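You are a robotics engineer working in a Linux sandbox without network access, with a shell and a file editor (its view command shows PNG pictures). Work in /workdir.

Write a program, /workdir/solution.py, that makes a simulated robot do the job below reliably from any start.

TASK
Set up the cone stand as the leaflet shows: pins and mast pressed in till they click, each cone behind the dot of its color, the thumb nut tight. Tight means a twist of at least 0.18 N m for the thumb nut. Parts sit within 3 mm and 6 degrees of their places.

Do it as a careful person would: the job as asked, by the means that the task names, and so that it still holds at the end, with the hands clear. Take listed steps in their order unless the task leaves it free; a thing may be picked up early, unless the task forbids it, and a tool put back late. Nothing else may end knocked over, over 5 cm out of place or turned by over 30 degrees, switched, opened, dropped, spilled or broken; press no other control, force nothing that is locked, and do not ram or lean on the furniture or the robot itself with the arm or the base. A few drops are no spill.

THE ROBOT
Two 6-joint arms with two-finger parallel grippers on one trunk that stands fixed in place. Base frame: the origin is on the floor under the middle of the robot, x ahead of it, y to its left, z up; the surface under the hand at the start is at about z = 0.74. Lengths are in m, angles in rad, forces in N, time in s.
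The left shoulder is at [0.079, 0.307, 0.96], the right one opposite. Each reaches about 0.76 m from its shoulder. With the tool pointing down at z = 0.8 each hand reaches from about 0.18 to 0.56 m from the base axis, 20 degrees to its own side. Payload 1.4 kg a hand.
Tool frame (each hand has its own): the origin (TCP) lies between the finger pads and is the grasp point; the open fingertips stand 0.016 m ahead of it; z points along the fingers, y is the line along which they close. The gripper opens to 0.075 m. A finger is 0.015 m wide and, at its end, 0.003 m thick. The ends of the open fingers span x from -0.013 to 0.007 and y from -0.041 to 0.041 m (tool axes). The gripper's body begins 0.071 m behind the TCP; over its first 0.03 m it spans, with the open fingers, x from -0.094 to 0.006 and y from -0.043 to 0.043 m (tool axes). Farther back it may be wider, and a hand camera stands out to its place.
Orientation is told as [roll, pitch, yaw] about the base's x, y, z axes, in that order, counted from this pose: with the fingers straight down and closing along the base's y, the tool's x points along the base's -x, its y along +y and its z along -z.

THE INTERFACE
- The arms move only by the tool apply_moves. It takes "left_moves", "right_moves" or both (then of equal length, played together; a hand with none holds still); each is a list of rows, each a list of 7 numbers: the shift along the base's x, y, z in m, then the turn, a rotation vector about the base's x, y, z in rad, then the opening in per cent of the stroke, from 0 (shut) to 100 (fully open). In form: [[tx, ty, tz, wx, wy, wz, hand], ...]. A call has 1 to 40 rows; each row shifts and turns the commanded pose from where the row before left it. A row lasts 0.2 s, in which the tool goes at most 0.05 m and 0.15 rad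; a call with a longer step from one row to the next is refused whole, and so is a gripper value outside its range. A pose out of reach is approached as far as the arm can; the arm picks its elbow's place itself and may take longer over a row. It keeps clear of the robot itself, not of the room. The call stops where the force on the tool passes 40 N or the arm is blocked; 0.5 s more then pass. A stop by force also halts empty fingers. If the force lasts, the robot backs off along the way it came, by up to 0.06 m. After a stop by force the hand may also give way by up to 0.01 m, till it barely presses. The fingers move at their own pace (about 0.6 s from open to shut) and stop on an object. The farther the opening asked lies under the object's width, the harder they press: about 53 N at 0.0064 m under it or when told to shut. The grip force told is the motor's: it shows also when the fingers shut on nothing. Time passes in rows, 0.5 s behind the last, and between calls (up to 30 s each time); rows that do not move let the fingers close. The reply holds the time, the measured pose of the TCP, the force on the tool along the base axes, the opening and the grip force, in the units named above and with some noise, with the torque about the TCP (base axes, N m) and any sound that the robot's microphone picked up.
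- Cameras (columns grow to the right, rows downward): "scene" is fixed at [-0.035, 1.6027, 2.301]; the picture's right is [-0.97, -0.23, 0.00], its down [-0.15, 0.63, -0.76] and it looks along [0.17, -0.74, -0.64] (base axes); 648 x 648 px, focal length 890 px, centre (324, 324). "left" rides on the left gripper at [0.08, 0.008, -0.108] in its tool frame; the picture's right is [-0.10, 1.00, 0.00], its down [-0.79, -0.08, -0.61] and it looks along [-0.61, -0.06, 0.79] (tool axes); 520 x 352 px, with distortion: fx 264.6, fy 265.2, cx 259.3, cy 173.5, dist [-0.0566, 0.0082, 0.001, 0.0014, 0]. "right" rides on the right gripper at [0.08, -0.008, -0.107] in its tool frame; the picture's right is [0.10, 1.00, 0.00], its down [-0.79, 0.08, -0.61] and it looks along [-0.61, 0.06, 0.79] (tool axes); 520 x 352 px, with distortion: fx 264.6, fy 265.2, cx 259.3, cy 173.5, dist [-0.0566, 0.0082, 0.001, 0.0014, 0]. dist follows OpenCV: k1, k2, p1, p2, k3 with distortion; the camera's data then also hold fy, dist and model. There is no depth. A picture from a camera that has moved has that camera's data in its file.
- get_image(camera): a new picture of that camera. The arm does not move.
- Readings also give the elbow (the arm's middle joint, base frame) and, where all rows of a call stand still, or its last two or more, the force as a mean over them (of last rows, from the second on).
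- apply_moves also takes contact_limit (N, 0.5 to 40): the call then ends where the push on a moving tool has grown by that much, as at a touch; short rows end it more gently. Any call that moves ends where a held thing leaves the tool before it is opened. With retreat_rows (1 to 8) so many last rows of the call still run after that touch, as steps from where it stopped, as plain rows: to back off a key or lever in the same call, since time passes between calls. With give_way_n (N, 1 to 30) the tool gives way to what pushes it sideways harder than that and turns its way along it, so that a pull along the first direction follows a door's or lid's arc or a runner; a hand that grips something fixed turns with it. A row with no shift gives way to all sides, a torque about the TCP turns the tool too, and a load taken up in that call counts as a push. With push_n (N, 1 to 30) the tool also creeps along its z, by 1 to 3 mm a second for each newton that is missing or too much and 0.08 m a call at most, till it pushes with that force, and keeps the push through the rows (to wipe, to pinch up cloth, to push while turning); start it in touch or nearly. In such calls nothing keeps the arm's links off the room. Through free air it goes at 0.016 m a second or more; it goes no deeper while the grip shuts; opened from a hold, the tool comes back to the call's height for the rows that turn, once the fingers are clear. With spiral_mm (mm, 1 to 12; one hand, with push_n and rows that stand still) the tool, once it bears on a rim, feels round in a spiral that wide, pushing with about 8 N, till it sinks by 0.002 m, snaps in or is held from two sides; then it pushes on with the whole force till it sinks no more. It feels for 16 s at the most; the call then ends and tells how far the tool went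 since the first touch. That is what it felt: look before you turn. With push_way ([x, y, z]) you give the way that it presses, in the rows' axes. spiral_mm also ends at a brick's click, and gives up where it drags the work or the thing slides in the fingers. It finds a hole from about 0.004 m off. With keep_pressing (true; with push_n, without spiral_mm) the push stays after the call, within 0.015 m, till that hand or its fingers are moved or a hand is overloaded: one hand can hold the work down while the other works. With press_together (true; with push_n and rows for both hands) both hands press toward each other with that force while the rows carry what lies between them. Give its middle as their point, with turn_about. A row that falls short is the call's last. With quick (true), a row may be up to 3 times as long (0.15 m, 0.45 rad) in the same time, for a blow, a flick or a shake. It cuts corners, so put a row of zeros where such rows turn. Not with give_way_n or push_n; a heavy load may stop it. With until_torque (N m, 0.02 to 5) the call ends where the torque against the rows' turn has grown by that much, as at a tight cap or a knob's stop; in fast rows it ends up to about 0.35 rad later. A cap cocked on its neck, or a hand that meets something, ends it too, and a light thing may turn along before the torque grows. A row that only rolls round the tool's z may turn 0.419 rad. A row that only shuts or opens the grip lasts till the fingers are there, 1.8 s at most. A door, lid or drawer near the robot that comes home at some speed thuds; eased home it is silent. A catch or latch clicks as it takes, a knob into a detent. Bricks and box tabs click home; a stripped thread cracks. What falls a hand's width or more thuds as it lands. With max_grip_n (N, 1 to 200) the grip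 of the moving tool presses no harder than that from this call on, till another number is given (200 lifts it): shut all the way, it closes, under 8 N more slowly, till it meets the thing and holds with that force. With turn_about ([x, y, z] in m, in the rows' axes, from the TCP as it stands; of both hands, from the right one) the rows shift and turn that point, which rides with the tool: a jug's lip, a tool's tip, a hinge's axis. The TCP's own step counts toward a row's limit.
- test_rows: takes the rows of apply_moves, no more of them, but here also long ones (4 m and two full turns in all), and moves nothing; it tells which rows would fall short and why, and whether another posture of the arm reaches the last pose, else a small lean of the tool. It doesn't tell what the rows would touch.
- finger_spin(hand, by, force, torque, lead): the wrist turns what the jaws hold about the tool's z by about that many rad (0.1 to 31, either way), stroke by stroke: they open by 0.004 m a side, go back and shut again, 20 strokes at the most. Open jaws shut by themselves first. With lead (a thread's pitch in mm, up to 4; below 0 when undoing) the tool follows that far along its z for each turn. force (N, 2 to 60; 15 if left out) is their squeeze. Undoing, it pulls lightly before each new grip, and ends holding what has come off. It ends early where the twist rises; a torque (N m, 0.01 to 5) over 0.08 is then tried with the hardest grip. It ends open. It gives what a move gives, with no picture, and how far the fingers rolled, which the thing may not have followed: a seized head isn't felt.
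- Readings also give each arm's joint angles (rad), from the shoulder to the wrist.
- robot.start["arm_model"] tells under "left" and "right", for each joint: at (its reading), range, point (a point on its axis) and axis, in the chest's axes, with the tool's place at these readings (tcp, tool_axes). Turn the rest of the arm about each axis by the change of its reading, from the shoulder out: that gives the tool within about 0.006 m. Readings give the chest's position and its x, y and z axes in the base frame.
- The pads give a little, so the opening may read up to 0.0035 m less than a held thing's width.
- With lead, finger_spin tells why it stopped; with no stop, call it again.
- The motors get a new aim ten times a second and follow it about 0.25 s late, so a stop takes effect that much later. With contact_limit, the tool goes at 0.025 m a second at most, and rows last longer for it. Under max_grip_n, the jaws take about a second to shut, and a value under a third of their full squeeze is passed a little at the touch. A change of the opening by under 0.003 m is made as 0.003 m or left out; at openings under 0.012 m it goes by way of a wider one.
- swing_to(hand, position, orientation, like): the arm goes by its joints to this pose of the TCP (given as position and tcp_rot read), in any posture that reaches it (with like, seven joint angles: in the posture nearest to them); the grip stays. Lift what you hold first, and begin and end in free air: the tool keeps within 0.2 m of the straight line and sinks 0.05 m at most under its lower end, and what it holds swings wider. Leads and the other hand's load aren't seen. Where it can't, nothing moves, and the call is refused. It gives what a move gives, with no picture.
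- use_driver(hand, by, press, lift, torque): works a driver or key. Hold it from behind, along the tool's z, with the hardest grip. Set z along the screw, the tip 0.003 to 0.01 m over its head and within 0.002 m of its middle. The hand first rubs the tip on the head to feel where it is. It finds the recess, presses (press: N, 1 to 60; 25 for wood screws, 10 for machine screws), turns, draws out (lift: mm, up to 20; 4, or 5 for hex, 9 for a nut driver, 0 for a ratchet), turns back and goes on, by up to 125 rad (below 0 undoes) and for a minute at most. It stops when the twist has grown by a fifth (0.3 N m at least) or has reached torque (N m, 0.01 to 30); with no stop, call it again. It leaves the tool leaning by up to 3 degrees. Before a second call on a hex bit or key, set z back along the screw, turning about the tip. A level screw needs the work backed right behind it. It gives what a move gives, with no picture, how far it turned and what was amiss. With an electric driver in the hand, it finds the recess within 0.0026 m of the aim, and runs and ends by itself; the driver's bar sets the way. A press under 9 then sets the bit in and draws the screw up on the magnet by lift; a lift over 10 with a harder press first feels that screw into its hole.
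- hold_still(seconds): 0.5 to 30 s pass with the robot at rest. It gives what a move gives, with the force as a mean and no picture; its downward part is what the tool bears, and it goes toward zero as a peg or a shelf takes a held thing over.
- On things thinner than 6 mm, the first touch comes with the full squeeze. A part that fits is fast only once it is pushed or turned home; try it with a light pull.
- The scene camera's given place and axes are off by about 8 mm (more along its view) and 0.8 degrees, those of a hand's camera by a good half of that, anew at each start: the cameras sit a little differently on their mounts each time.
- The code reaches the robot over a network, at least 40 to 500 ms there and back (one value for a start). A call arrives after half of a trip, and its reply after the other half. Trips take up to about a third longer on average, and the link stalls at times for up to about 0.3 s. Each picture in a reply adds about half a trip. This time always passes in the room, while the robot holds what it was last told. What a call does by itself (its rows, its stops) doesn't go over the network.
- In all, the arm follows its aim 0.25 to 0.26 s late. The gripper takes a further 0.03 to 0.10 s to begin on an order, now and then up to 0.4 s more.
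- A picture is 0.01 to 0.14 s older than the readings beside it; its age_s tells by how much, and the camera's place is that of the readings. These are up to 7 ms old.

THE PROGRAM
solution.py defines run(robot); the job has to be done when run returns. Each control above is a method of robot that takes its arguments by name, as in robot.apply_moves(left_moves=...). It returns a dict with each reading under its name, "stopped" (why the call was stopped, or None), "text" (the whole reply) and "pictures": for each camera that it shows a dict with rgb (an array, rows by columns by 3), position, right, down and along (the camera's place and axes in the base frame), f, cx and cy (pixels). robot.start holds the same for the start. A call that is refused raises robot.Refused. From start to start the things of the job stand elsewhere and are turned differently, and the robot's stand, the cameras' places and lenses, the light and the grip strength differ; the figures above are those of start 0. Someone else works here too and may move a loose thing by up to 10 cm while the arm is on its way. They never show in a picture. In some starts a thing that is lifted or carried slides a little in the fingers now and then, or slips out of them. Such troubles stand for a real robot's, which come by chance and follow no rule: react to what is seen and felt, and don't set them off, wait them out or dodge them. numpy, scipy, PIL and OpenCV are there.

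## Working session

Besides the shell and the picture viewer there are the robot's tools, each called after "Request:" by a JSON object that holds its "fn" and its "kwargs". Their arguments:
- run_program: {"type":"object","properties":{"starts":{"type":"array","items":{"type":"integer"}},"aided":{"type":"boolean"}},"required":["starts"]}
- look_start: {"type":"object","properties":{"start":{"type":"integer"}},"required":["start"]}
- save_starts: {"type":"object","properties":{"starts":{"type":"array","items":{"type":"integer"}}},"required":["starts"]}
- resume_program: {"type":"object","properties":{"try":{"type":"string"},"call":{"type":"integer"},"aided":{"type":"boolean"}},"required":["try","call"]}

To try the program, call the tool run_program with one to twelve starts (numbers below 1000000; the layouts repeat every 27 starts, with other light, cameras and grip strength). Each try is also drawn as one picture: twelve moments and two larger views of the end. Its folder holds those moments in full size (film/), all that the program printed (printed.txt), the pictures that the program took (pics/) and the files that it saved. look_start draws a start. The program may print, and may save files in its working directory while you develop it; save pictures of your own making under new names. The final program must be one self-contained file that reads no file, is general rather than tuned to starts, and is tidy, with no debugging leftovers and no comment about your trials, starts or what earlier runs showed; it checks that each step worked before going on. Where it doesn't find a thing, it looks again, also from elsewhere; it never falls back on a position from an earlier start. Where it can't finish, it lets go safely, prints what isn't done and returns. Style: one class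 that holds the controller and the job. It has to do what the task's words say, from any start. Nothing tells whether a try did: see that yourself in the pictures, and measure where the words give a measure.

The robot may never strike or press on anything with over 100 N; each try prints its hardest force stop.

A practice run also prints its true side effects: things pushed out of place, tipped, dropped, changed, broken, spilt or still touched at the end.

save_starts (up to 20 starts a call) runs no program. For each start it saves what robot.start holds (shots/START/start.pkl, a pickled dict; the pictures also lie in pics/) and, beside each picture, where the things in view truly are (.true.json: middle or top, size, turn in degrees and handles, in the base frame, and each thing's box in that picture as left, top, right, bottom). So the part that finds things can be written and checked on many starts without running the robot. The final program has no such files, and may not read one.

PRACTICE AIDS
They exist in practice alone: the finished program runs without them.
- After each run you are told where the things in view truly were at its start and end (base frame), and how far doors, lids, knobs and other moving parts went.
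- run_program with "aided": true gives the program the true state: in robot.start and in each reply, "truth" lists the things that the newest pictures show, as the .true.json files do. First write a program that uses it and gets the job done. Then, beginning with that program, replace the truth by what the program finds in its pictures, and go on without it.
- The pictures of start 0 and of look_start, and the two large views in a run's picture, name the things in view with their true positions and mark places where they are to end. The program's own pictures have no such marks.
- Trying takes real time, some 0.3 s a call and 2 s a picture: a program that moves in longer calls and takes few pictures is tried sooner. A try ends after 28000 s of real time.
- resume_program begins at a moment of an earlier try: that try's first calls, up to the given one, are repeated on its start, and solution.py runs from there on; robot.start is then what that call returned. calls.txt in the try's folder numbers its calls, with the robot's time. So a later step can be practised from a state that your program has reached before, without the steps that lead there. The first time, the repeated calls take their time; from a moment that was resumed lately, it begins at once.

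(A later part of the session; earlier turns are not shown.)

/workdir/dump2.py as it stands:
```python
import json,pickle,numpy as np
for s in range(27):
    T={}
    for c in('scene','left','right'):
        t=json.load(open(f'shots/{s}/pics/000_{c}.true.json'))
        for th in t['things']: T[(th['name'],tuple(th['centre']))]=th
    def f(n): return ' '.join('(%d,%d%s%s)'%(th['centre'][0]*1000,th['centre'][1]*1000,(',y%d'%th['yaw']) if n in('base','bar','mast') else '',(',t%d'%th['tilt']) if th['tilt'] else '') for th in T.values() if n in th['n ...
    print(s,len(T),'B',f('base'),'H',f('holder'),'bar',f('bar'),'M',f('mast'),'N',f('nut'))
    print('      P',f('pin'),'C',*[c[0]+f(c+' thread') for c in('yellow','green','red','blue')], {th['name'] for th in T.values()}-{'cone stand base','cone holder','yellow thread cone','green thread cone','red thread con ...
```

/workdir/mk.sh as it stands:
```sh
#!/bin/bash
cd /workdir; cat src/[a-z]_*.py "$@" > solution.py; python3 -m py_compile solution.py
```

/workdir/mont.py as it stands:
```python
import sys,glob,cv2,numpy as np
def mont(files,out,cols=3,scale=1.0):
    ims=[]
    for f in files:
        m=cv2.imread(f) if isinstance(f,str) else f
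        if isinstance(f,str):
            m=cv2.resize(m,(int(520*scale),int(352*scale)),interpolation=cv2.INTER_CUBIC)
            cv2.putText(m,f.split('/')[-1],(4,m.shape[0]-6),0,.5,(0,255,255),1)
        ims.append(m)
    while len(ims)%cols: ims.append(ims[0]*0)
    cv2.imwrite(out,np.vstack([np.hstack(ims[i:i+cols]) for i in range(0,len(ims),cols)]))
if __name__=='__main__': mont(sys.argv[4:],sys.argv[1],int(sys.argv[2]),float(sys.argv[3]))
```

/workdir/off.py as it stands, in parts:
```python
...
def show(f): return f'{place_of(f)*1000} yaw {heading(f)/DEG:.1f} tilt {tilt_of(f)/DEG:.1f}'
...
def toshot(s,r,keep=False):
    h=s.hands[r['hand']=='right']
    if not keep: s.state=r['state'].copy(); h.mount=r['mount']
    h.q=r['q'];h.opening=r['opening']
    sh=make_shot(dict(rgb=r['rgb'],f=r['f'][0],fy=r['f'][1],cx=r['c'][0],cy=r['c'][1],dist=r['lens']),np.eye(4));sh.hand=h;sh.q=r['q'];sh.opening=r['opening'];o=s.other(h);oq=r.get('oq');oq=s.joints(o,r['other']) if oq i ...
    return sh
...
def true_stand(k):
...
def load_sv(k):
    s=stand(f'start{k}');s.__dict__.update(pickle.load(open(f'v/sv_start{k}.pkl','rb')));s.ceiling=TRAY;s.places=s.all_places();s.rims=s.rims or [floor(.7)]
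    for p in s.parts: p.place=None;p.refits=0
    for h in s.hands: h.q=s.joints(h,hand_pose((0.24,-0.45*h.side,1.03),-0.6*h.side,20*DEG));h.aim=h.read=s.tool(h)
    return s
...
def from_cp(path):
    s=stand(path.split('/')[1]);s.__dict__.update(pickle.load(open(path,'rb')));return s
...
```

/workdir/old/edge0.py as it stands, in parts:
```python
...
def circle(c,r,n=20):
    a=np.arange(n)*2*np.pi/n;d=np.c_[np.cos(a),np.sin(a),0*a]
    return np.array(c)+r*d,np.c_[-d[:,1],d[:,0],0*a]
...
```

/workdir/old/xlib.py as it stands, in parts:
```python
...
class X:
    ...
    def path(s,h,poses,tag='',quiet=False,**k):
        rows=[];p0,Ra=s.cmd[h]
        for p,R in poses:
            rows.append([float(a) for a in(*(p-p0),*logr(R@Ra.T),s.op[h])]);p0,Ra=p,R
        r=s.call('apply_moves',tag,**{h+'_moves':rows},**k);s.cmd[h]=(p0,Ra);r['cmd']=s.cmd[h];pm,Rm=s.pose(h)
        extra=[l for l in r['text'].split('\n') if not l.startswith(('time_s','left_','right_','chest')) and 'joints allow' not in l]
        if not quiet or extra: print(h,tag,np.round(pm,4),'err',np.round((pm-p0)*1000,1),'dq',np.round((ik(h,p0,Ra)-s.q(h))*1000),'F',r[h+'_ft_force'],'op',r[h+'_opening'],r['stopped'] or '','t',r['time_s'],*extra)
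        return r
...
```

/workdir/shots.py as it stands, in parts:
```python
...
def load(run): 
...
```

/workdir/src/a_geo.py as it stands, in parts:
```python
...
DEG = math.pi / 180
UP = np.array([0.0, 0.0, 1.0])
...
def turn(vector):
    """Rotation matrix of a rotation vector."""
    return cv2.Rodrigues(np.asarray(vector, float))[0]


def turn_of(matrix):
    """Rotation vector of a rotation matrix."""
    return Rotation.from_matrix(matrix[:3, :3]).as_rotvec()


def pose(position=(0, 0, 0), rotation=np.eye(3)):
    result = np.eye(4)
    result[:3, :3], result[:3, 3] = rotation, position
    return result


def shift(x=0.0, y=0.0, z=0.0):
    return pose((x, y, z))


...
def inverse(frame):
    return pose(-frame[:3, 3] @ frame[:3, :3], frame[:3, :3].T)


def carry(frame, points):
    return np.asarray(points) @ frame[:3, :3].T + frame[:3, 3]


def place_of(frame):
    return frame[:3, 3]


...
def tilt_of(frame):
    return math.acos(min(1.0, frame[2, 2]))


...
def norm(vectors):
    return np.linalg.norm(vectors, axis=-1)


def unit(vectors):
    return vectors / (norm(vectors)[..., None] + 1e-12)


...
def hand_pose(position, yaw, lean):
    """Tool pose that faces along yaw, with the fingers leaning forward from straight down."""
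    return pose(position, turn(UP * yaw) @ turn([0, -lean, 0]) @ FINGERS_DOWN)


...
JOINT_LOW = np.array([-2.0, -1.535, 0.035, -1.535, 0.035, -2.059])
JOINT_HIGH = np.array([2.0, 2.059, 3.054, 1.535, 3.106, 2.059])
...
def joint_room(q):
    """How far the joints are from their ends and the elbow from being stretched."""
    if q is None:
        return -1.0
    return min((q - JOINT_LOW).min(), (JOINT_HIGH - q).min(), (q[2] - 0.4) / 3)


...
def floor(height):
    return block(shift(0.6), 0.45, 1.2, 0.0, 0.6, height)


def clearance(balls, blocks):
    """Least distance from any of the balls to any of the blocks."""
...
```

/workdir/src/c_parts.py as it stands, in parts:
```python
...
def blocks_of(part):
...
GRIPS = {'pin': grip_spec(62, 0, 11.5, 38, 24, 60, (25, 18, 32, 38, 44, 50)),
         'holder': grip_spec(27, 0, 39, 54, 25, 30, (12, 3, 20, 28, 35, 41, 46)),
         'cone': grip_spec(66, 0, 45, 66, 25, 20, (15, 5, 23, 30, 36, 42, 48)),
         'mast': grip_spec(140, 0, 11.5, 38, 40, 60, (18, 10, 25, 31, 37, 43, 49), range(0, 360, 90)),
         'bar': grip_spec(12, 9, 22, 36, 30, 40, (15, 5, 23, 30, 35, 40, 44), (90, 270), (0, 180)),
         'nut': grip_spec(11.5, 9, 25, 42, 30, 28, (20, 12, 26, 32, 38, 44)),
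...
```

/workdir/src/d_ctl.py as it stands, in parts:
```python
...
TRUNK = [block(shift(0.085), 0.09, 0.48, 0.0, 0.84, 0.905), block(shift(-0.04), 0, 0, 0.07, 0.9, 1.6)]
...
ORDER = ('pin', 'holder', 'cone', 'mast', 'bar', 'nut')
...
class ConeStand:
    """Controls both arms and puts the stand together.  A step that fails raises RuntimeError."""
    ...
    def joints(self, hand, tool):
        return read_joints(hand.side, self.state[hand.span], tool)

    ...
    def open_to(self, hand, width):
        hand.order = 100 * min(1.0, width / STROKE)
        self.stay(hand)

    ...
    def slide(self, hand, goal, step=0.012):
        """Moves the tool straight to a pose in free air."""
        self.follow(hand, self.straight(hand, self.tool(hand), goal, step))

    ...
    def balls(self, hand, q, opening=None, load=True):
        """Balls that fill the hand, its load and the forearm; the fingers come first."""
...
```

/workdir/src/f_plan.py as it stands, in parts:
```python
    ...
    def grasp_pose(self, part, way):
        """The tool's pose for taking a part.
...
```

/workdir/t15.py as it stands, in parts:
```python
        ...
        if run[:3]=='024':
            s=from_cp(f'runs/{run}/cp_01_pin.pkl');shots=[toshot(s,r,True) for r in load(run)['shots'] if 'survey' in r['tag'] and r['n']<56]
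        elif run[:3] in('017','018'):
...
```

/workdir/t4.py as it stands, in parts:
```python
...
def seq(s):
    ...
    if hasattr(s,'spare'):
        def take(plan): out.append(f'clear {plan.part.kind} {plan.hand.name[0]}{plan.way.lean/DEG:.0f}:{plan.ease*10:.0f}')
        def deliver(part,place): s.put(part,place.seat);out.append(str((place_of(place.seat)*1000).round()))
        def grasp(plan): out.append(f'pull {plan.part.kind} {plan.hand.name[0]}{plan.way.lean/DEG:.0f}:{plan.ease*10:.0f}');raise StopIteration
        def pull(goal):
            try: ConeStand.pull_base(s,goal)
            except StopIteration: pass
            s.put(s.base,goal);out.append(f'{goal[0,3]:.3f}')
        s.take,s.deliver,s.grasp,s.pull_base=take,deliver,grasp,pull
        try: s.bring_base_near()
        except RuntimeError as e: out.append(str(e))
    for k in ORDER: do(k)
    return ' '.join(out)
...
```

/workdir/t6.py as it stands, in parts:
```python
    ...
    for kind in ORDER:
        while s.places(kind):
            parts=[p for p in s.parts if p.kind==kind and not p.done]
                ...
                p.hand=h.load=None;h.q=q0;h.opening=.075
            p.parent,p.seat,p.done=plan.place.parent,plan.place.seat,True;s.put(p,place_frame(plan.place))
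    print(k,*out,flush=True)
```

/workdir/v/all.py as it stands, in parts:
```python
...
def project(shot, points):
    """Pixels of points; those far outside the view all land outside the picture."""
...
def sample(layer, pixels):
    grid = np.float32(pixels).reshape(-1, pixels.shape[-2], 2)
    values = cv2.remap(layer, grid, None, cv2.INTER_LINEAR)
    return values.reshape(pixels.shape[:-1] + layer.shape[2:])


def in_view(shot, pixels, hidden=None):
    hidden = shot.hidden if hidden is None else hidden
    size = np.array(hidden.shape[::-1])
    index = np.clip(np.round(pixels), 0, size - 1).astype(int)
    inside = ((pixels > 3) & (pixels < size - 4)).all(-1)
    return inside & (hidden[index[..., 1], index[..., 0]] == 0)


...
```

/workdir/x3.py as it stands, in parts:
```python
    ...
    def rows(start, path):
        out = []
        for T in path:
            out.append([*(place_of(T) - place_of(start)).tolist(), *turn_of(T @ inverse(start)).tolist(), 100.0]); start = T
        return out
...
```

```bash
cd /workdir; sed -i 's/s\.places(kind)/s.free_places(kind)/g; s/p\.parent,p\.seat,p\.done=plan\.place\.parent,plan\.place\.seat,True/p.parent,p.seat,p.done,p.place=plan.place.parent,plan.place.seat,True,plan.place/' t4.py t6.py; sed -i 's/s\.take,s\.deliver,s\.grasp,s\.pull_base=take,deliver,grasp,pull/s.take,s.deliver,s.grasp,s.pull_base=take,deliver,grasp,pull;s.find_lost=lambda:None/' t4.py
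(python3 t4.py "[0,1,2,3,5,6]" > v/o1.txt 2>&1 &) ; python3 t4.py "[9,10,13,21,23,26]" > v/o2.txt 2>&1; sleep 20; cat v/o1.txt v/o2.txt; python3 dump2.py | cut -c1-330
```

```text
0 0.454,-0.09 clear holder l12:10 [268.  -4. 740.] pull socket r10:10 0.405 P l25:10 l25:10 l25:10 r38:8 H l12:10 l12:10 r35:6 r12:10 C r15:10 r15:10 r15:9 r15:9 M l43:6 B r30:7 N l38:8 27s
1 0.494,-0.15 pull socket r20:10 0.405 P l38:8 l25:10 l25:10 r38:8 H l46:5 l28:8 l12:10 r12:9 C r30:8 r15:9 r15:9 r15:9 M l49:5 B r30:5 N l44:6 24s
2 0.417,0.08 P l25:10 l25:10 l25:10 l25:10 H r20:9 l12:10 l12:10 l12:10 C r42:7 r30:8 r23:9 r15:9 M l18:10 B l30:8 N l20:10 25s
3 0.409,-0.09 P l25:10 l25:10 l25:10 r32:9 H l28:8 l12:9 l12:10 r12:9 C r15:10 r15:10 r15:9 r15:9 M l43:6 B XX N l38:8 24s
5 0.410,-0.03 P l25:9 l25:10 l25:10 l25:10 H l35:7 l12:10 l12:9 XX C r23:9 r15:10 r15:10 r15:10 M l31:8 B r30r:5 N l32:8 34s
6 0.404,0.00 P l25:10 l25:10 l25:10 l25:10 H l12:9 l12:8 r12:10 l12:10 C r30:8 r15:9 r15:10 r15:10 M l25:9 B XX N l26:9 27s
9 0.428,-0.02 P l25:9 l25:10 l25:10 l25:10 H l41:6 l12:9 l12:10 r12:10 C r30:8 r15:10 r15:10 r15:9 M l31:8 B r35:6 N l32:8 31s
10 0.409,0.01 P l25:10 l25:10 l25:10 l25:10 H l12:9 l12:10 l12:10 r41r:3 C r30:8 r15:9 r15:10 r15:10 M l25:9 B l35:6 N l26:9 27s
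13 0.548,-0.03 clear holder l28:8 [412. 236. 748.] pull socket r41:9 0.405 P l32:9 l25:10 l25:10 l25:10 H l20:9 l12:10 l12:10 >l46r:1 l28:8 C r30:8 r15:10 r15:10 r30:8 M l37:7 B r23:5 N l32:9 34s
21 0.502,0.07 clear holder r12:10 [ 316. -148.  740.] clear holder l12:10 [400. 296. 748.] pull socket l28:10 0.405 P l25:10 l25:10 l25:10 l25:10 H l12:10 r12:10 l35:7 l41:6 C r36:7 r30:8 r15:10 r23:9 M l25:8 B r44:3 N l20:10 26s
23 0.518,0.01 pull socket l35:10 0.405 P l25:10 l25:10 l25:10 l25:10 H l12:10 l12:10 l35:7 l12r:3 C r30:8 r15:9 r15:10 r15:10 M l31:8 B r35:7 N l26:9 28s
26 0.403,-0.02 P l25:10 l25:10 l25:10 l25:10 H r41r:4 r12:10 l12:10 XX C r23:9 r15:10 r15:10 r15:9 M l31:8 B XX N l32:8 37s
0 16 B (456,-80,y-90) H (365,287) (308,-70) (366,202) (272,222,t18) bar (304,-442,y95) M (509,270,y-86) N (511,170)
      P (426,324) (430,264) (434,204) (438,145) C y(487,-445) g(391,-284) r(401,-452) b(483,-317) 
1 16 B (493,-142,y-87) H (348,267) (628,99,t11) (447,268) (358,37,t14) bar (370,-453,y-89) M (577,205,y-92) N (568,105)
      P (499,268) (497,208) (494,148) (492,88) C y(570,-498) g(464,-377) r(455,-512) b(546,-377) 
2 16 B (432,64,y-84) H (332,592) (467,538,t12) (286,162) (375,323) bar (275,-132,y-81,t14) M (516,415,y-90) N (511,315)
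      P (436,475) (436,415) (436,355) (436,295) C y(521,-329) g(411,-170) r(401,-305) b(489,-147) 
3 16 B (406,-80,y-90) H (299,412,t11) (378,391,t15) (260,312) (242,-29) bar (328,-249,y-180,t24) M (480,261,y-99) N (474,145)
      P (410,333) (401,273) (392,214) (383,155) C y(440,-485) g(372,-339) r(350,-456) b(461,-333) 
4 16 B (404,60,y-88) H (225,417,t17) (263,11) (210,331,t10) (289,602) bar (293,-321,y98) M (466,415,y-90) N (461,315)
      P (386,475) (386,415) (386,355) (386,295) C y(485,-320) g(394,-166) r(385,-312) b(476,-186) 
5 16 B (417,-26,y-93) H (285,280) (277,204) (218,396,t13) (630,249) bar (238,-242,y-91) M (466,315,y-90) N (451,202)
      P (386,375) (386,315) (386,255) (386,195) C y(436,-424) g(350,-277) r(336,-411) b(462,-247) 
6 16 B (406,20,y-90) H (229,504) (266,53) (253,271) (533,358) bar (213,-387,y101,t32) M (466,365,y-90) N (461,265)
      P (386,425) (386,365) (386,305) (386,245) C y(457,-376) g(361,-222) r(350,-357) b(473,-264) 
7 16 B (456,-130,y-90) H (325,361) (481,420) (303,-203) (293,61) bar (309,-442,y83) M (516,215,y-90) N (501,124)
      P (436,275) (436,215) (436,155) (436,95) C y(482,-488) g(421,-363) r(400,-497) b(514,-339) 
8 16 B (453,20,y-96) H (239,456) (345,546) (595,255) (329,344) bar (327,-308,y110) M (516,365,y-90) N (511,265)
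      P (436,425) (436,365) (436,305) (436,245) C y(550,-351) g(443,-219) r(440,-355) b(534,-183) 
9 16 B (436,-27,y-96) H (313,497) (286,293) (287,88) (686,305) bar (323,-437,y87) M (516,315,y-90) N (524,213)
      P (436,375) (436,315) (436,255) (436,195) C y(529,-417) g(414,-251) r(419,-404) b(513,-284) 
10 16 B (414,6,y-89) H (236,521) (230,77) (281,219) (358,541) bar (234,-98,y106,t3) M (483,358,y-89) N (480,258)
      P (402,416) (403,356) (404,296) (405,236) C y(454,-371) g(348,-215) r(354,-359) b(479,-205) 
11 16 B (385,-30,y-91) H (349,479) (208,267,t10) (242,-5) (324,321) bar (266,-345,y-90) M (466,315,y-90) N (470,224)
      P (386,375) (386,315) (386,255) (386,195) C y(464,-429) g(355,-286) r(351,-405) b(456,-295) 
12 16 B (496,20,y-86) H (518,553) (353,477,t11) (350,81) (592,429) bar (306,-376,y-91) M (576,357,y-89) N (572,257)
      P (495,416) (496,356) (496,296) (497,236) C y(561,-362) g(469,-218) r(461,-353) b(575,-222) 
13 16 B (551,-37,y-90) H (527,444,t12) (360,337,t10) (667,273,t10) (418,-113) bar (359,-323,y89) M (616,305,y-101) N (592,208)
      P (548,379) (537,320) (526,261) (515,202) C y(601,-415) g(511,-270) r(501,-405) b(608,-275) 
14 16 B (557,-89,y-87) H (435,278) (411,58) (491,462) (392,-111) bar (379,-337,y-76,t9) M (616,265,y-90) N (595,170)
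      P (536,325) (536,265) (536,205) (536,145) C y(622,-458) g(526,-326) r(520,-461) b(620,-301) 
15 16 B (567,-76,y-88) H (507,468) (463,241) (743,249) (471,125) bar (433,-500,y78) M (616,265,y-90) N (594,164)
      P (536,325) (536,265) (536,205) (536,145) C y(620,-428) g(545,-318) r(527,-452) b(638,-281) 
16 16 B (430,13,y-90) H (563,183,t11) (358,519) (234,82) (620,406) bar (261,-172,y-90) M (516,365,y-90) N (511,265)
      P (436,425) (436,365) (436,305) (436,245) C y(514,-371) g(435,-220) r(415,-354) b(524,-267) 
17 16 B (488,-86,y-93) H (348,31) (306,195) (416,256) (541,389,t11) bar (339,-229,y82,t3) M (584,266,y-91) N (577,166)
      P (505,327) (504,267) (502,207) (501,147) C y(533,-433) g(442,-298) r(439,-454) b(537,-320) 
18 16 B (500,27,y-90) H (407,518) (348,277) (359,-45) (575,507) bar (388,-213,y-90) M (560,362,y-90) N (555,262)
      P (480,422) (480,362) (480,302) (480,242) C y(558,-357) g(470,-211) r(458,-345) b(550,-252) 
19 16 B (570,-73,y-93) H (452,162) (702,40) (370,-6) (382,-165) bar (378,-454,y-90) M (616,265,y-90) N (611,165)
      P (536,325) (536,265) (536,205) (536,145) C y(559,-440) g(472,-281) r(477,-463) b(563,-308) 
20 16 B (560,-27,y-90) H (358,296,t10) (430,487) (461,180) (380,9) bar (449,-394,y86) M (616,315,y-90) N (602,195)
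      P (536,375) (536,315) (536,255) (536,195) C y(615,-420) g(525,-232) r(516,-403) b(626,-270) 
21 16 B (502,76,y-85) H (340,176) (601,607) (367,-23) (598,507) bar (416,-237,y-179) M (566,415,y-90) N (561,315)
      P (486,475) (486,415) (486,355) (486,295) C y(557,-328) g(474,-179) r(458,-313) b(575,-147) 
22 16 B (392,-76,y-89) H (210,184,t10) (321,310) (333,142) (259,37) bar (222,-339,y-92) M (466,265,y-90) N (461,165)
      P (386,325) (386,265) (386,205) (386,145) C y(487,-449) g(378,-302) r(387,-452) b(477,-329) 
23 16 B (515,15,y-96) H (364,489,t11) (593,417) (409,279) bar (348,-270,y-68) M (566,365,y-90) N (561,265)
      P (486,425) (486,365) (486,305) (486,245) C y(580,-333) g(471,-217) r(465,-352) b(556,-221) {'cone stand thread parts board'}
24 16 B (404,-32,y-95) H (506,459) (259,28) (293,208) (233,-139) bar (286,-346,y-94) M (466,315,y-90) N (469,228)
      P (386,375) (386,315) (386,255) (386,195) C y(465,-429) g(386,-278) r(366,-412) b(479,-309) 
25 16 B (470,-85,y-90) H (367,352) (662,247) (351,31) (331,-170) bar (316,-409,y-83) M (506,273,y-91) N (484,159)
      P (427,335) (426,275) (424,215) (423,155) C y(507,-458) g(401,-324) r(407,-459) b(499,-338) 
26 16 B (416,-29,y-86) H (244,188) (223,291,t14) (276,-98) (266,-9) bar (215,-273,y-84,t15) M (466,330,y-87) N (467,229)
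      P (383,385) (386,325) (390,265) (393,205) C y(438,-412) g(340,-258) r(339,-400) b(447,-243) 
```

```bash
cd /workdir; cat > t17.py <<'EOF'
from off import *
# why can a part not be taken?  t17.py "[(start, kind, x, y)]"
def why(s,part,leans=None):
    spec=GRIPS[part.kind];rows=[]
    near=[p for p in s.parts if p is not part and p.frame is not None and not (p.kind in ORDER and ORDER.index(p.kind)<ORDER.index(part.kind))]
    groups={'trunk':TRUNK[:1],'post':TRUNK[1:],'clutter':s.clutter or [floor(.6)]}
    for p in near: groups[p.kind]=groups.get(p.kind,[])+blocks_of(p)
    for hand,lean,az,roll,follow in itertools.product(s.hands,leans or spec.leans,spec.azimuths,(0,-9,9,-17,17,-25,25),(1,.5,0)):
        if (roll and follow!=1) or (follow!=1 and tilt_of(part.frame)<5*DEG): continue
        way=Record(azimuth=az*DEG,lean=lean*DEG,follow=follow,roll=roll*DEG);tool=s.grasp_pose(part,way)
        tools=[tool, shift(z=spec.lift) @ tool, tool @ shift(z=-0.045), tool @ shift(z=-0.09)];qs=[s.joints(hand,t) for t in tools]
        jr=[joint_room(q) for q in qs]
        if min(jr)<-.1: continue
        c={k:[clearance(s.balls(hand,q,spec.wide,False),g) for q in qs] for k,g in groups.items()}
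        k=min(c,key=lambda k:min(c[k]));sc=min(min(jr)/.2,min(c[k])/.015);q=qs[int(np.argmin(jr))]
        j=int(np.argmin(np.r_[q-JOINT_LOW,JOINT_HIGH-q,(q[2]-.4)/3]))
        rows.append((sc-abs(roll)/100,f'{hand.name} lean {lean} az {az} roll {roll} f {follow} room {np.round(jr,2).tolist()} j{j} {k} {np.array(c[k])*1000}'))
    for r in sorted(rows,reverse=True)[:6]: print(f'   {r[0]:.2f}',r[1])
for k,kind,x,y in eval(sys.argv[1]):
    s=load_sv(k) if os.path.exists(f'v/sv_start{k}.pkl') else true_stand(k)
    part=min([p for p in s.parts if p.kind==kind],key=lambda p:norm(p.frame[:2,3]-(x/1000,y/1000)));print(k,kind,show(part.frame),part.frame[:3,2]*10)
    why(s,part,eval(sys.argv[2]) if len(sys.argv)>2 else None)
EOF
python3 t17.py "[(3,'bar',0,0),(6,'bar',0,0),(26,'bar',0,0),(22,'bar',0,0),(5,'holder',218,396),(26,'holder',223,291),(4,'holder',210,331),(11,'holder',208,267),(22,'holder',210,184)]"
```

```text
3 bar [ 327.2 -254.8  743.7] yaw -90.9 tilt 20.2 [0.1 3.5 9.4]
   0.16 right lean 15 az 90 roll 0 f 0 room [0.63, 0.66, 0.63, 0.66] j8 base [ 2.4 19.3 36.4 80.8]
   0.01 right lean 15 az 90 roll 25 f 1 room [0.62, 0.65, 0.62, 0.66] j8 base [ 3.9 20.9 37.9 82.4]
   0.01 right lean 5 az 90 roll 0 f 0 room [0.61, 0.6, 0.6, 0.58] j12 base [ 0.1 18.8 34.1 78.5]
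   -0.05 right lean 15 az 90 roll 0 f 0.5 room [0.66, 0.65, 0.65, 0.64] j12 base [-0.7 16.2 32.8 76.4]
   -0.09 right lean 15 az 90 roll 17 f 1 room [0.65, 0.66, 0.66, 0.65] j8 base [ 1.3 18.3 35.3 79.6]
   -0.09 right lean 15 az 90 roll 0 f 1 room [0.63, 0.63, 0.62, 0.6] j12 base [-1.4 14.6 29.5 70.9]
6 bar [ 194.8 -392.8  745.9] yaw 8.7 tilt 28.3 [-4.7 -0.6  8.8]
   -1.33 right lean 5 az 270 roll 0 f 0 room [0.34, 0.38, 0.4, 0.5] j8 trunk [-20. -20. -20. -10.]
   -1.33 right lean 15 az 270 roll 0 f 0 room [0.22, 0.27, 0.28, 0.39] j8 trunk [-20.  -20.  -20.  -10.3]
   -1.51 right lean 23 az 270 roll 0 f 0 room [0.13, 0.2, 0.2, 0.32] j8 trunk [-22.6 -20.  -20.  -15. ]
   -1.68 right lean 30 az 270 roll 0 f 0 room [0.08, 0.14, 0.15, 0.28] j8 trunk [-25.1 -20.  -20.  -19. ]
   -1.79 right lean 35 az 270 roll 0 f 0 room [0.04, 0.11, 0.13, 0.27] j8 trunk [-26.9 -20.  -20.  -19. ]
   -1.87 right lean 5 az 270 roll -25 f 1 room [0.29, 0.34, 0.35, 0.45] j8 trunk [-24.3 -20.  -20.  -10. ]
26 bar [ 205.3 -267.8  745.7] yaw 7.4 tilt 12.5 [-2.2  0.1  9.8]
   -0.37 right lean 35 az 90 roll 25 f 1 room [0.24, 0.24, 0.13, 0.04] j5 trunk [-0.7 -1.8  9.2 20.2]
   -0.37 right lean 30 az 90 roll 25 f 1 room [0.34, 0.34, 0.24, 0.15] j5 trunk [-1.4 -1.9  9.2 20.3]
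   -0.44 right lean 23 az 90 roll 25 f 1 room [0.45, 0.46, 0.38, 0.31] j5 trunk [-2.4 -2.8  8.2 20.2]
   -0.51 right lean 5 az 270 roll -25 f 1 room [0.42, 0.46, 0.48, 0.45] j8 trunk [-0.1 -3.9  5.3 16.8]
   -0.54 right lean 15 az 90 roll 25 f 1 room [0.44, 0.48, 0.54, 0.49] j8 trunk [-3.2 -4.3  6.4 20.2]
   -0.60 right lean 40 az 90 roll 25 f 1 room [0.15, 0.15, 0.03, -0.07] j5 trunk [ 0.  -1.9  9.  19.8]
22 bar [ 222. -339.  740.] yaw -2.0 tilt 0.0 [ 0.  0. 10.]
   1.71 right lean 5 az 270 roll -25 f 1 room [0.65, 0.64, 0.58, 0.39] j9 trunk [31.9 31.2 50.2 62.8]
   1.66 right lean 15 az 270 roll -25 f 1 room [0.61, 0.61, 0.56, 0.38] j9 trunk [32.2 31.1 49.8 61.9]
   1.61 right lean 5 az 90 roll 25 f 1 room [0.47, 0.47, 0.46, 0.37] j9 trunk [32.2 31.1 49.9 62. ]
   1.56 right lean 23 az 270 roll -25 f 1 room [0.51, 0.51, 0.44, 0.36] j9 trunk [32.  30.6 48.6 60.5]
   1.24 right lean 15 az 270 roll -17 f 1 room [0.55, 0.59, 0.57, 0.5] j9 trunk [22.7 21.2 34.3 47.7]
   1.24 right lean 5 az 90 roll 17 f 1 room [0.47, 0.47, 0.45, 0.44] j5 trunk [22.9 21.1 34.  47.7]
5 holder [219.2 390.7 742.8] yaw -90.3 tilt 11.4 [-2.   0.   9.8]
   0.03 left lean 46 az 195 roll 25 f 1 room [0.38, 0.38, 0.22, 0.09] j11 trunk [ 4.2  4.2 19.2 34.3]
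   -0.01 left lean 41 az 210 roll 25 f 1 room [0.29, 0.29, 0.19, 0.11] j11 trunk [ 3.7  3.7 24.2 45.7]
   -0.04 left lean 41 az 195 roll 25 f 1 room [0.46, 0.46, 0.32, 0.2] j11 trunk [ 3.1  3.1 18.1 33.4]
   -0.13 left lean 41 az 225 roll 25 f 1 room [0.15, 0.15, 0.08, 0.02] j11 trunk [ 2.6  2.6 26.9 55.4]
   -0.14 left lean 35 az 195 roll 25 f 1 room [0.52, 0.55, 0.44, 0.33] j11 trunk [ 1.7  1.7 16.3 32.6]
   -0.18 left lean 46 az 210 roll 25 f 1 room [0.21, 0.21, 0.1, 0.01] j11 trunk [ 7.2  7.2 28.6 47.5]
26 holder [208.1 297.  744.2] yaw -89.7 tilt 13.2 [-2.3 -0.3  9.7]
   -0.90 right lean 46 az 195 roll 25 f 1 room [0.12, 0.11, 0.19, 0.24] j12 trunk [-9.7 -9.7  4.6 18.9]
   -0.93 right lean 46 az 210 roll 0 f 0 room [0.13, 0.13, 0.2, 0.24] j12 trunk [-14.  -14.   -3.8  14.3]
   -0.97 right lean 41 az 195 roll 25 f 1 room [-0.01, -0.05, 0.11, 0.15] j12 trunk [-10.9 -10.9   3.2  17.8]
   -1.08 left lean 35 az 345 roll -25 f 1 room [0.05, 0.05, -0.03, -0.1] j5 trunk [-12.5 -12.5   1.   16.9]
   -1.17 right lean 46 az 195 roll 17 f 1 room [0.18, 0.17, 0.25, 0.29] j12 trunk [-14.  -15.   -9.4   1.4]
   -1.17 right lean 41 az 195 roll 17 f 1 room [0.11, 0.1, 0.18, 0.23] j12 trunk [-14.  -15.  -11.8  -0.9]
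4 holder [210. 331. 744.] yaw -2.0 tilt 0.0 [ 0.  0. 10.]
   0.38 left lean 28 az 105 roll 25 f 1 room [0.3, 0.3, 0.24, 0.18] j11 trunk [10.8  9.5 28.8 42.9]
   0.37 left lean 3 az 300 roll -25 f 1 room [0.65, 0.66, 0.59, 0.4] j9 trunk [10.3  9.4 23.3 34. ]
   0.28 left lean 3 az 75 roll 25 f 1 room [0.64, 0.66, 0.62, 0.42] j9 trunk [ 8.9  8.  24.  35.9]
   0.28 left lean 20 az 105 roll 25 f 1 room [0.41, 0.41, 0.36, 0.31] j11 trunk [ 8.4  7.9 26.8 42.3]
   0.26 left lean 3 az 285 roll -25 f 1 room [0.64, 0.64, 0.57, 0.38] j9 trunk [ 8.4  7.7 24.2 36.6]
   0.23 left lean 12 az 270 roll -25 f 1 room [0.37, 0.37, 0.35, 0.33] j5 trunk [ 7.6  7.2 25.2 38.3]
11 holder [208. 267. 744.] yaw -54.0 tilt 0.0 [ 0.  0. 10.]
   0.20 left lean 3 az 120 roll 25 f 1 room [0.64, 0.66, 0.59, 0.39] j9 trunk [ 7.7  6.8 21.5 32.7]
   0.20 left lean 28 az 300 roll -25 f 1 room [0.19, 0.19, 0.14, 0.1] j5 trunk [ 7.2  6.7 28.  46.6]
   0.19 right lean 46 az 165 roll 17 f 1 room [0.16, 0.15, 0.2, 0.22] j12 trunk [ 5.7  5.4 24.1 39.3]
   0.18 left lean 3 az 345 roll -25 f 1 room [0.63, 0.65, 0.63, 0.43] j9 trunk [ 7.3  6.4 21.7 33.3]
   0.17 left lean 28 az 315 roll -25 f 1 room [0.36, 0.36, 0.28, 0.22] j5 trunk [ 7.4  6.4 25.9 38.3]
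   0.17 left lean 20 az 315 roll -25 f 1 room [0.46, 0.46, 0.4, 0.34] j9 trunk [ 7.   6.3 25.  38.8]
22 holder [210. 184. 744.] yaw 0.0 tilt 0.0 [ 0.  0. 10.]
   0.48 left lean 46 az 255 roll -25 f 1 room [0.4, 0.4, 0.26, 0.15] j5 trunk [14.3 10.9 31.3 44. ]
   0.46 left lean 41 az 255 roll -25 f 1 room [0.47, 0.47, 0.34, 0.24] j5 trunk [13.5 10.7 31.5 44. ]
   0.44 right lean 41 az 105 roll 25 f 1 room [0.31, 0.31, 0.32, 0.32] j12 holder [10.4 35.4 36.8 47.8]
   0.42 left lean 35 az 255 roll -25 f 1 room [0.55, 0.55, 0.44, 0.34] j5 trunk [12.8 10.1 30.5 44.2]
   0.42 right lean 35 az 105 roll 25 f 1 room [0.25, 0.24, 0.25, 0.24] j12 trunk [12.8 10.1 30.5 44.2]
   0.39 left lean 3 az 60 roll 25 f 1 room [0.52, 0.52, 0.51, 0.33] j9 trunk [10.4  9.7 23.2 33.7]
```

Request:
{"fn": "look_start", "kwargs": {"start": 6}}

```text
time_s: 0.0
left_position: [0.297, 0.1434, 1.0112]
left_tcp_rot: [0.002, 0.026, -0.002]
left_ft_force: [0.6, 0.6, -0.2]
left_ft_torque: [0.01, 0.02, -0.05]
left_opening: 0.0749
left_grip_force: 0.0
left_joint angles: [0.503, 0.218, 0.0, 1.463, 1.484, 1.56, 0.501]
left_elbow: [0.128, 0.263, 1.2179]
right_position: [0.3119, -0.1148, 0.9646]
right_tcp_rot: [0.019, -0.002, 0.006]
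right_ft_force: [0.8, -0.2, 0.0]
right_ft_torque: [0.04, -0.02, -0.01]
right_opening: 0.0749
right_grip_force: 0.0
right_joint angles: [0.553, 0.286, 0.0, 1.557, 1.286, 1.557, 0.548]
right_elbow: [0.14, -0.2501, 1.213]
chest position: [-0.0001, -0.0, 0.9599]
chest axes: [[1.0, 0.0, 0.0], [0.0, 1.0, 0.0], [0.0, 0.0, 1.0]]
pictures: runs/025_start6/pics/000_scene.png, runs/025_start6/pics/000_right.png, runs/025_start6/pics/000_left.png
```

View /workdir/runs/025_start6/pics/000_scene.png

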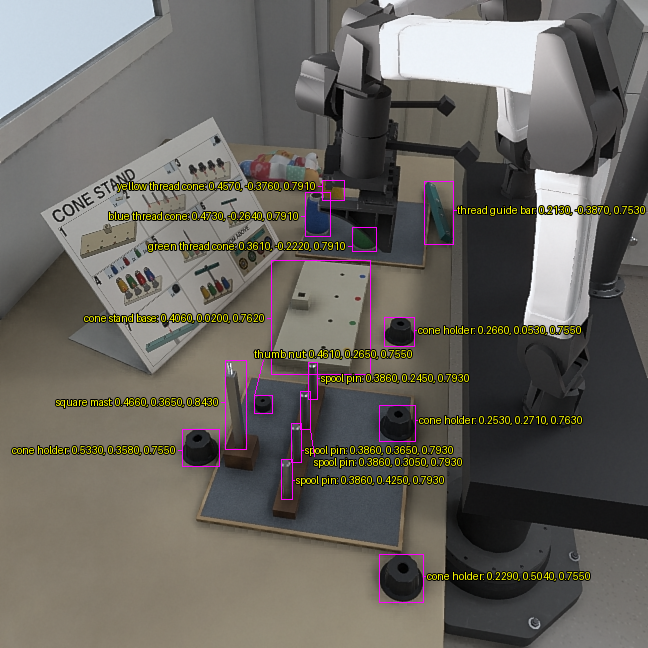

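```bash
cd /workdir; cat shots.py | head -30; ls runs/024_start2/pics | head -5; ls runs/024_start2/pics | wc -l; cat > t18.py <<'EOF'
from off import *
run='024_start2';L=load(run)['shots'];s=from_cp(f'runs/{run}/cp_01_pin.pkl');st=s.state.copy()
ims=[]
for r in L:
    if r['n']>62: break
    s.state=st.copy()
    for h,m in zip(s.hands,r['mounts']): h.mount=m
    sh=toshot(s,r,True)
    m=cv2.resize(sh.rgb[...,::-1].copy(),None,fx=1.2,fy=1.2);m=np.uint8(255*(m/255.)**.6);cnt=0
    for z,col in((.905,(0,0,255)),(.84,(0,255,0))):
        pts=np.vstack([np.linspace((.175,-.48,z),(.175,.48,z),200),np.linspace((0,.48,z),(.175,.48,z),30),np.linspace((0,-.48,z),(.175,-.48,z),30)])
        px=project(sh,pts);v=in_view(sh,px)&(carry(inverse(sh.camera),pts)[:,2]>.02);cnt+=v.sum()
        for p in px[v]: cv2.circle(m,tuple(np.int32(p*1.2)),1,col,-1)
    if cnt>60: cv2.putText(m,f"{r['n']} {place_of(sh.camera).round(2)*100}",(5,15),0,.5,(255,255,0));ims.append(m)
print(len(ims));ims=ims[:6];ims+=[ims[0]*0]*(len(ims)%2)
cv2.imwrite('v/a.png',np.vstack([np.hstack(ims[i:i+2]) for i in range(0,len(ims),2)]))
EOF
python3 t18.py
```

```text
import sys,pickle,cv2,numpy as np
from mont import mont
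class Lazy(dict):
    def __missing__(s,k):
        if k!='rgb': raise KeyError(k)
        return cv2.imread(s['path'])[...,::-1].copy()
def load(run): 
    L=pickle.load(open(f'runs/{run}/log.pkl','rb'))
    for s in L['shots']:
        if 'png' in s: s['rgb']=cv2.imdecode(s['png'],1)
    import glob,os
    fs=sorted([f for f in glob.glob(f'runs/{run}/pics/*.png') if not os.path.basename(f).startswith('000')],key=lambda f:int(os.path.basename(f).split('_')[0]))
    fs+=[None]*len(L['shots'])
    L['shots']=[Lazy(s,run=run,path=f) for s,f in zip(L['shots'],fs)]
    return L
if __name__=='__main__':
    L=load(sys.argv[1])['shots'];sel=eval('np.r_['+sys.argv[2]+']') if len(sys.argv)>2 else range(len(L))
    cols=int(sys.argv[3]) if len(sys.argv)>3 else 3;sc=float(sys.argv[4]) if len(sys.argv)>4 else 1
    crop=eval(sys.argv[5]) if len(sys.argv)>5 else None
    ims=[]
    for i in sel:
        if i>=len(L): break
        s=L[i];m=s['rgb'][...,::-1]
        if crop: m=m[crop[1]:crop[3],crop[0]:crop[2]]
        m=cv2.resize(m,None,fx=sc,fy=sc,interpolation=cv2.INTER_CUBIC);cv2.putText(m,f"{i} c{s['n']} {s['hand'][0]} {s['tag']}",(4,m.shape[0]-6),0,.5,(0,255,255),1);ims.append(m)
    mont(ims,'v/a.png',cols);print(len(L))
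000_left.json
000_left.png
000_right.json
000_right.png
000_scene.json
904
15
```

View /workdir/v/a.png

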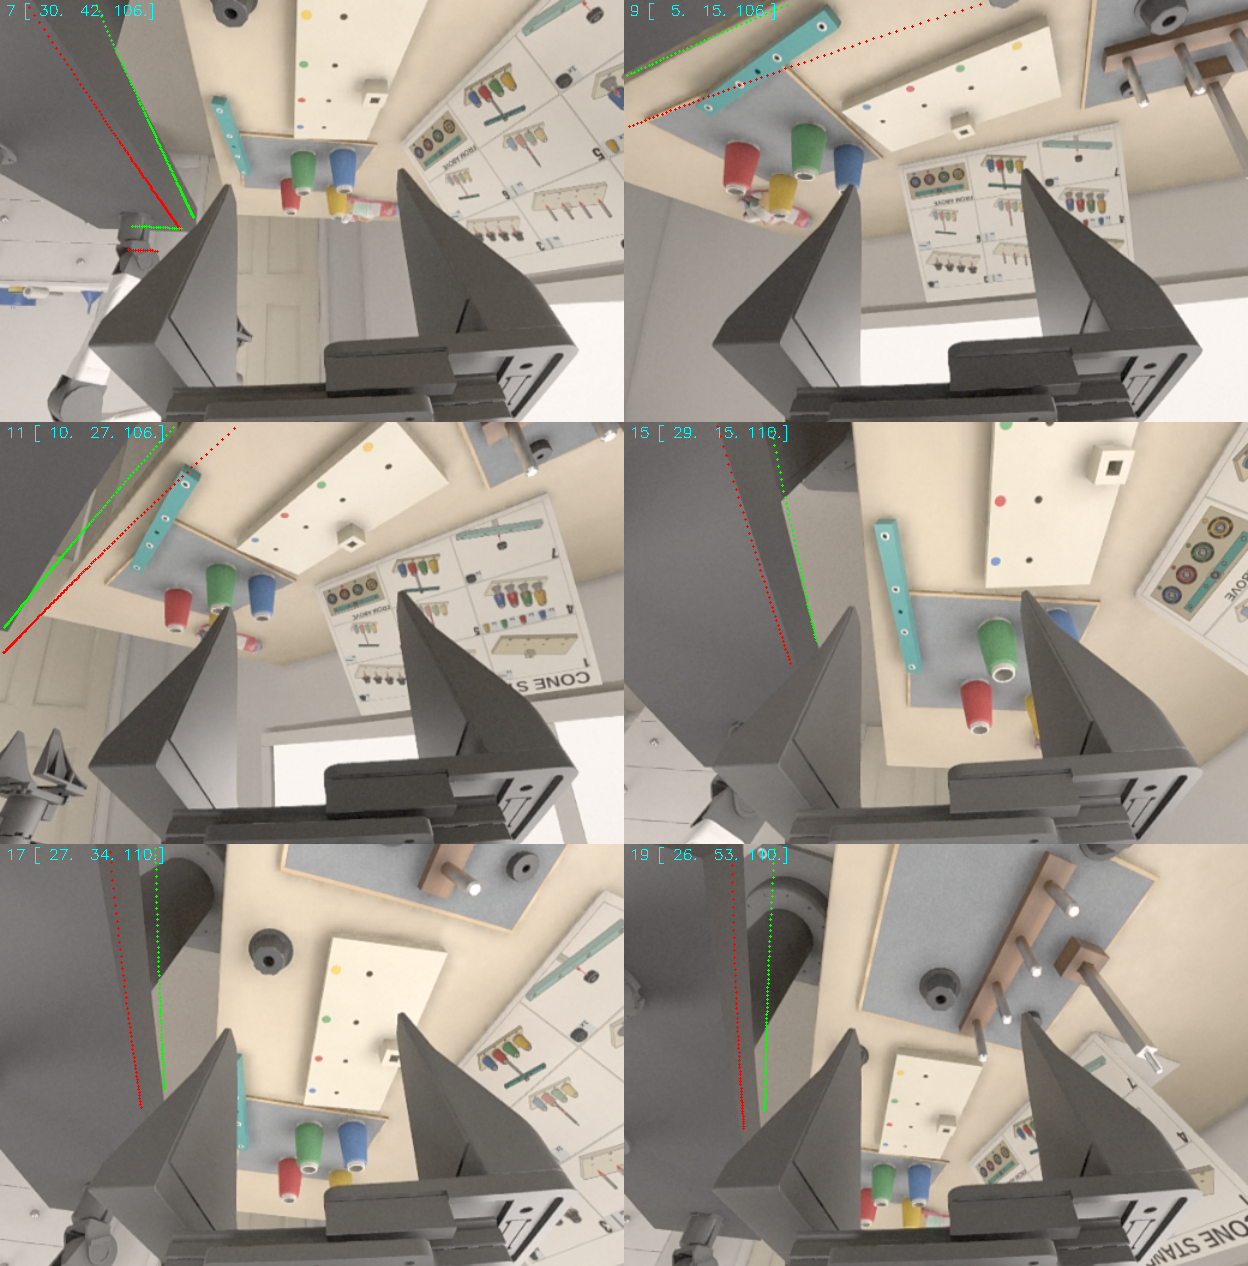

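```bash
cd /workdir; cat > t19.py <<'EOF'
from off import *
for run in ('024_start2','024_start10','024_start16','024_start0'):
    L=load(run)['shots'];s=from_cp(f'runs/{run}/cp_01_pin.pkl');st=s.state.copy();shots=[]
    for r in L:
        if r['n']>62: break
        s.state=st.copy()
        for h,m in zip(s.hands,r['mounts']): h.mount=m
        shots.append(toshot(s,r,True))
    xs,zs=np.arange(.11,.2,.001),np.arange(.76,.93,.002);S=np.zeros((len(xs),len(zs)))
    for i,x in enumerate(xs):
        for j,z in enumerate(zs):
            pts=np.linspace((x,-.42,z),(x,.42,z),60);t=0
            for sh in shots[:24]:
                px=project(sh,pts);v=in_view(sh,px)&(carry(inverse(sh.camera),pts)[:,2]>.02)
                if v.sum()<8: continue
                al=unit(project(sh,pts+(0,1e-4,0))-px);n=np.c_[-al[:,1],al[:,0]]
                du,dv=sample(sh.slope_u,px),sample(sh.slope_v,px)
                t+=(np.clip(norm(du*n[:,:1]+dv*n[:,1:])/.05,0,1)*v).sum()/v.sum()
            S[i,j]=t
    for k in range(4):
        i,j=np.unravel_index(S.argmax(),S.shape);print(run,f'x {xs[i]:.3f} z {zs[j]:.3f} {S[i,j]:.1f}');S[max(0,i-12):i+12,max(0,j-8):j+8]=0
EOF
timeout 560 python3 t19.py; grep -n "test_rows" *.py | head; grep -rh -i "would meet\|robot itself\|own body\|chest\b" runs/*/printed.txt | grep -v "^chest" | cut -c1-200 | sort | uniq -c | sort -rn | head
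```

```text
024_start2 x 0.172 z 0.834 6.5
024_start2 x 0.186 z 0.872 6.4
024_start2 x 0.167 z 0.814 6.1
024_start2 x 0.195 z 0.892 6.1
024_start10 x 0.157 z 0.788 11.9
024_start10 x 0.150 z 0.770 10.3
024_start10 x 0.164 z 0.804 10.1
024_start10 x 0.162 z 0.860 9.8
024_start16 x 0.154 z 0.796 12.0
024_start16 x 0.154 z 0.860 11.3
024_start16 x 0.145 z 0.778 11.3
024_start16 x 0.161 z 0.812 11.1
024_start0 x 0.171 z 0.816 9.0
024_start0 x 0.156 z 0.786 8.7
024_start0 x 0.200 z 0.890 8.5
024_start0 x 0.193 z 0.872 8.0
x3.py:21:        try: r = robot.test_rows(**k)
      1 right hand would fall short: row 35, 36, 37 (row 35: the arm would meet the other arm; short by 0.008 m and 0.017 rad; another posture of the arm reaches the last pose) ['stopped', 'text', 'right hand
      1 right  [0.3197 0.0901 0.8617] err [  1.4 -10.6   5.8] dq [ 24.  47. -61.  33.  33.  96.] F [-6.5, -11.6, -1.5] op 0.0749  t 132.1 right hand out of reach, approached as far as the arm can: row 9 (row 
      1 left hand would fall short: row 37 (row 37: the arm would meet the other arm; short by 0.009 m and 0.017 rad; no clear posture reaches the last pose from here) ['stopped', 'text', 'left hand would fal
      1 left hand would fall short: row 27, 28, 29, 30, 31, 32, 33, 34, 35, 36, 37 (row 27: the arm would meet the other arm; short by 0.005 m and 0.017 rad; another posture of the arm reaches the last pose) 
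      1    [132 t256] right hand out of reach, approached as far as the arm can: row 16 (row 16: the arm would meet the other arm; short by 0.012 m and 0.035 rad)
```

```bash
cd /workdir; cat > x4.py <<'EOF'

import pickle
def run(robot):
    s = ConeStand(robot); hand = s.hands[0]; out = []
    s.slide(s.hands[1], hand_pose((0.25, -0.5, 1.03), -0.6, 20 * DEG), 0.03)
    s.open_to(hand, 0.054)
    for y, z, yaw, lean, roll in [(y, z, yaw, lean, roll) for y in (0.1, 0.33) for z in (0.755, 0.77, 0.80, 0.86) for yaw, lean, roll in
            ((0, 0, 0), (0, 20, 0), (0, -20, 0), (45, 0, 0), (90, 0, 0), (-90, 0, 0), (-90, 20, 0), (-90, 40, 0), (-90, 0, 17), (-90, 0, -17), (-110, 20, 0))] + [
            (y, 0.77, yaw, 0, 0) for y in (0.4, 0.44, 0.48, 0.52, 0.56, 0.0, -0.1) for yaw in (0, 90, -90)]:
        goal = pose((0.32, y, z), turn(UP * yaw * DEG) @ turn((roll * DEG, 0, 0))) @ hand_pose((0, 0, 0), 0, lean * DEG)
        high = shift(0.02, 0, 0.92 - z) @ goal
        aims = [hand.aim, high, goal] + [shift(-0.006 * k) @ goal for k in range(1, 37)]
        rows = [[*(place_of(b) - place_of(a)).tolist(), *turn_of(b @ inverse(a)).tolist(), float(hand.order)] for a, b in zip(aims, aims[1:])]
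        try: text = robot.test_rows(left_moves=rows)['text']
        except robot.Refused as e: text = 'refused ' + str(e)
        out.append((y, z, yaw, lean, roll, text))
    pickle.dump(out, open('rows.pkl', 'wb')); print(out[0], out[4])
EOF
./mk.sh x4.py
```

```text
(no output)
```

Request:
{"fn": "run_program", "kwargs": {"starts": [6], "aided": true}}

```text
start 6: the program ran to its end; ended at 50 s after 111 calls; force stops 0; side effects: none; picture: runs/026_start6/film.png
truly, at the start (base frame, m): cone stand base middle [0.406, 0.02, 0.762], turned -90.0 degrees; cone holder middle [0.229, 0.504, 0.755], turned -150.0 degrees; yellow thread cone middle [0.457, -0.376, 0.791], turned 76.0 degrees; cone holder middle [0.266, 0.053, 0.755], turned -160.0 degrees; green thread cone middle [0.361, -0.222, 0.791], turned -90.0 degrees; cone holder middle [0.253, 0.271, 0.763], turned -123.0 degrees; red thread cone middle [0.35, -0.357, 0.791], turned -90.0 degrees; cone holder middle [0.533, 0.358, 0.755], turned -143.0 degrees; blue thread cone middle [0.473, -0.264, 0.791], turned 64.0 degrees; thread guide bar middle [0.213, -0.387, 0.753], turned 101.0 degrees; spool pin middle [0.386, 0.425, 0.793], turned -90.0 degrees; spool pin middle [0.386, 0.365, 0.793], turned -90.0 degrees; spool pin middle [0.386, 0.305, 0.793], turned -90.0 degrees; spool pin middle [0.386, 0.245, 0.793], turned -90.0 degrees; square mast middle [0.466, 0.365, 0.843], turned -90.0 degrees; thumb nut middle [0.461, 0.265, 0.755], turned -90.0 degrees
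truly, at the end (base frame, m): cone stand base middle [0.406, 0.02, 0.762], turned -90.0 degrees; cone holder middle [0.229, 0.504, 0.755], turned -150.0 degrees; yellow thread cone middle [0.457, -0.376, 0.791], turned 76.0 degrees; cone holder middle [0.266, 0.053, 0.755], turned -160.0 degrees; green thread cone middle [0.361, -0.222, 0.791], turned -90.0 degrees; cone holder middle [0.253, 0.271, 0.763], turned -123.0 degrees; red thread cone middle [0.35, -0.357, 0.791], turned -90.0 degrees; cone holder middle [0.533, 0.358, 0.755], turned -143.0 degrees; blue thread cone middle [0.473, -0.264, 0.791], turned 64.0 degrees; thread guide bar middle [0.213, -0.387, 0.753], turned 101.0 degrees; spool pin middle [0.386, 0.425, 0.793], turned -90.0 degrees; spool pin middle [0.386, 0.365, 0.793], turned -90.0 degrees; spool pin middle [0.386, 0.305, 0.793], turned -90.0 degrees; spool pin middle [0.386, 0.245, 0.793], turned -90.0 degrees; square mast middle [0.466, 0.365, 0.843], turned -90.0 degrees; thumb nut middle [0.461, 0.265, 0.755], turned -90.0 degrees
(0.1, 0.755, 0, 0, 0, "left hand would fall short: row 28, 29, 30, 31, 32, 33, 34, 35, 36, 37, 38 (row 28: the arm would meet the robot's body; short by 0.007 m and 0.0 rad; no clear posture reaches the last pose from here)") (0.1, 0.755, 90, 0, 0, 'left hand would fall short: row 2, 3, 4, 5, 6, 7, 8, 9, 10, 11, 12, 13, 14, 15, 16, 17, 18, 19, 20, 21, 22, 23, 24, 25, 26, 27, 28, 29, 30, 31, 32, 33, 34, 35, 36, 37, 38 (row 2: joint 6 at its end (1 is at the shoulder); short by 0.146 m and 0.017 rad; no clear posture reaches the last pose from here)')
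```

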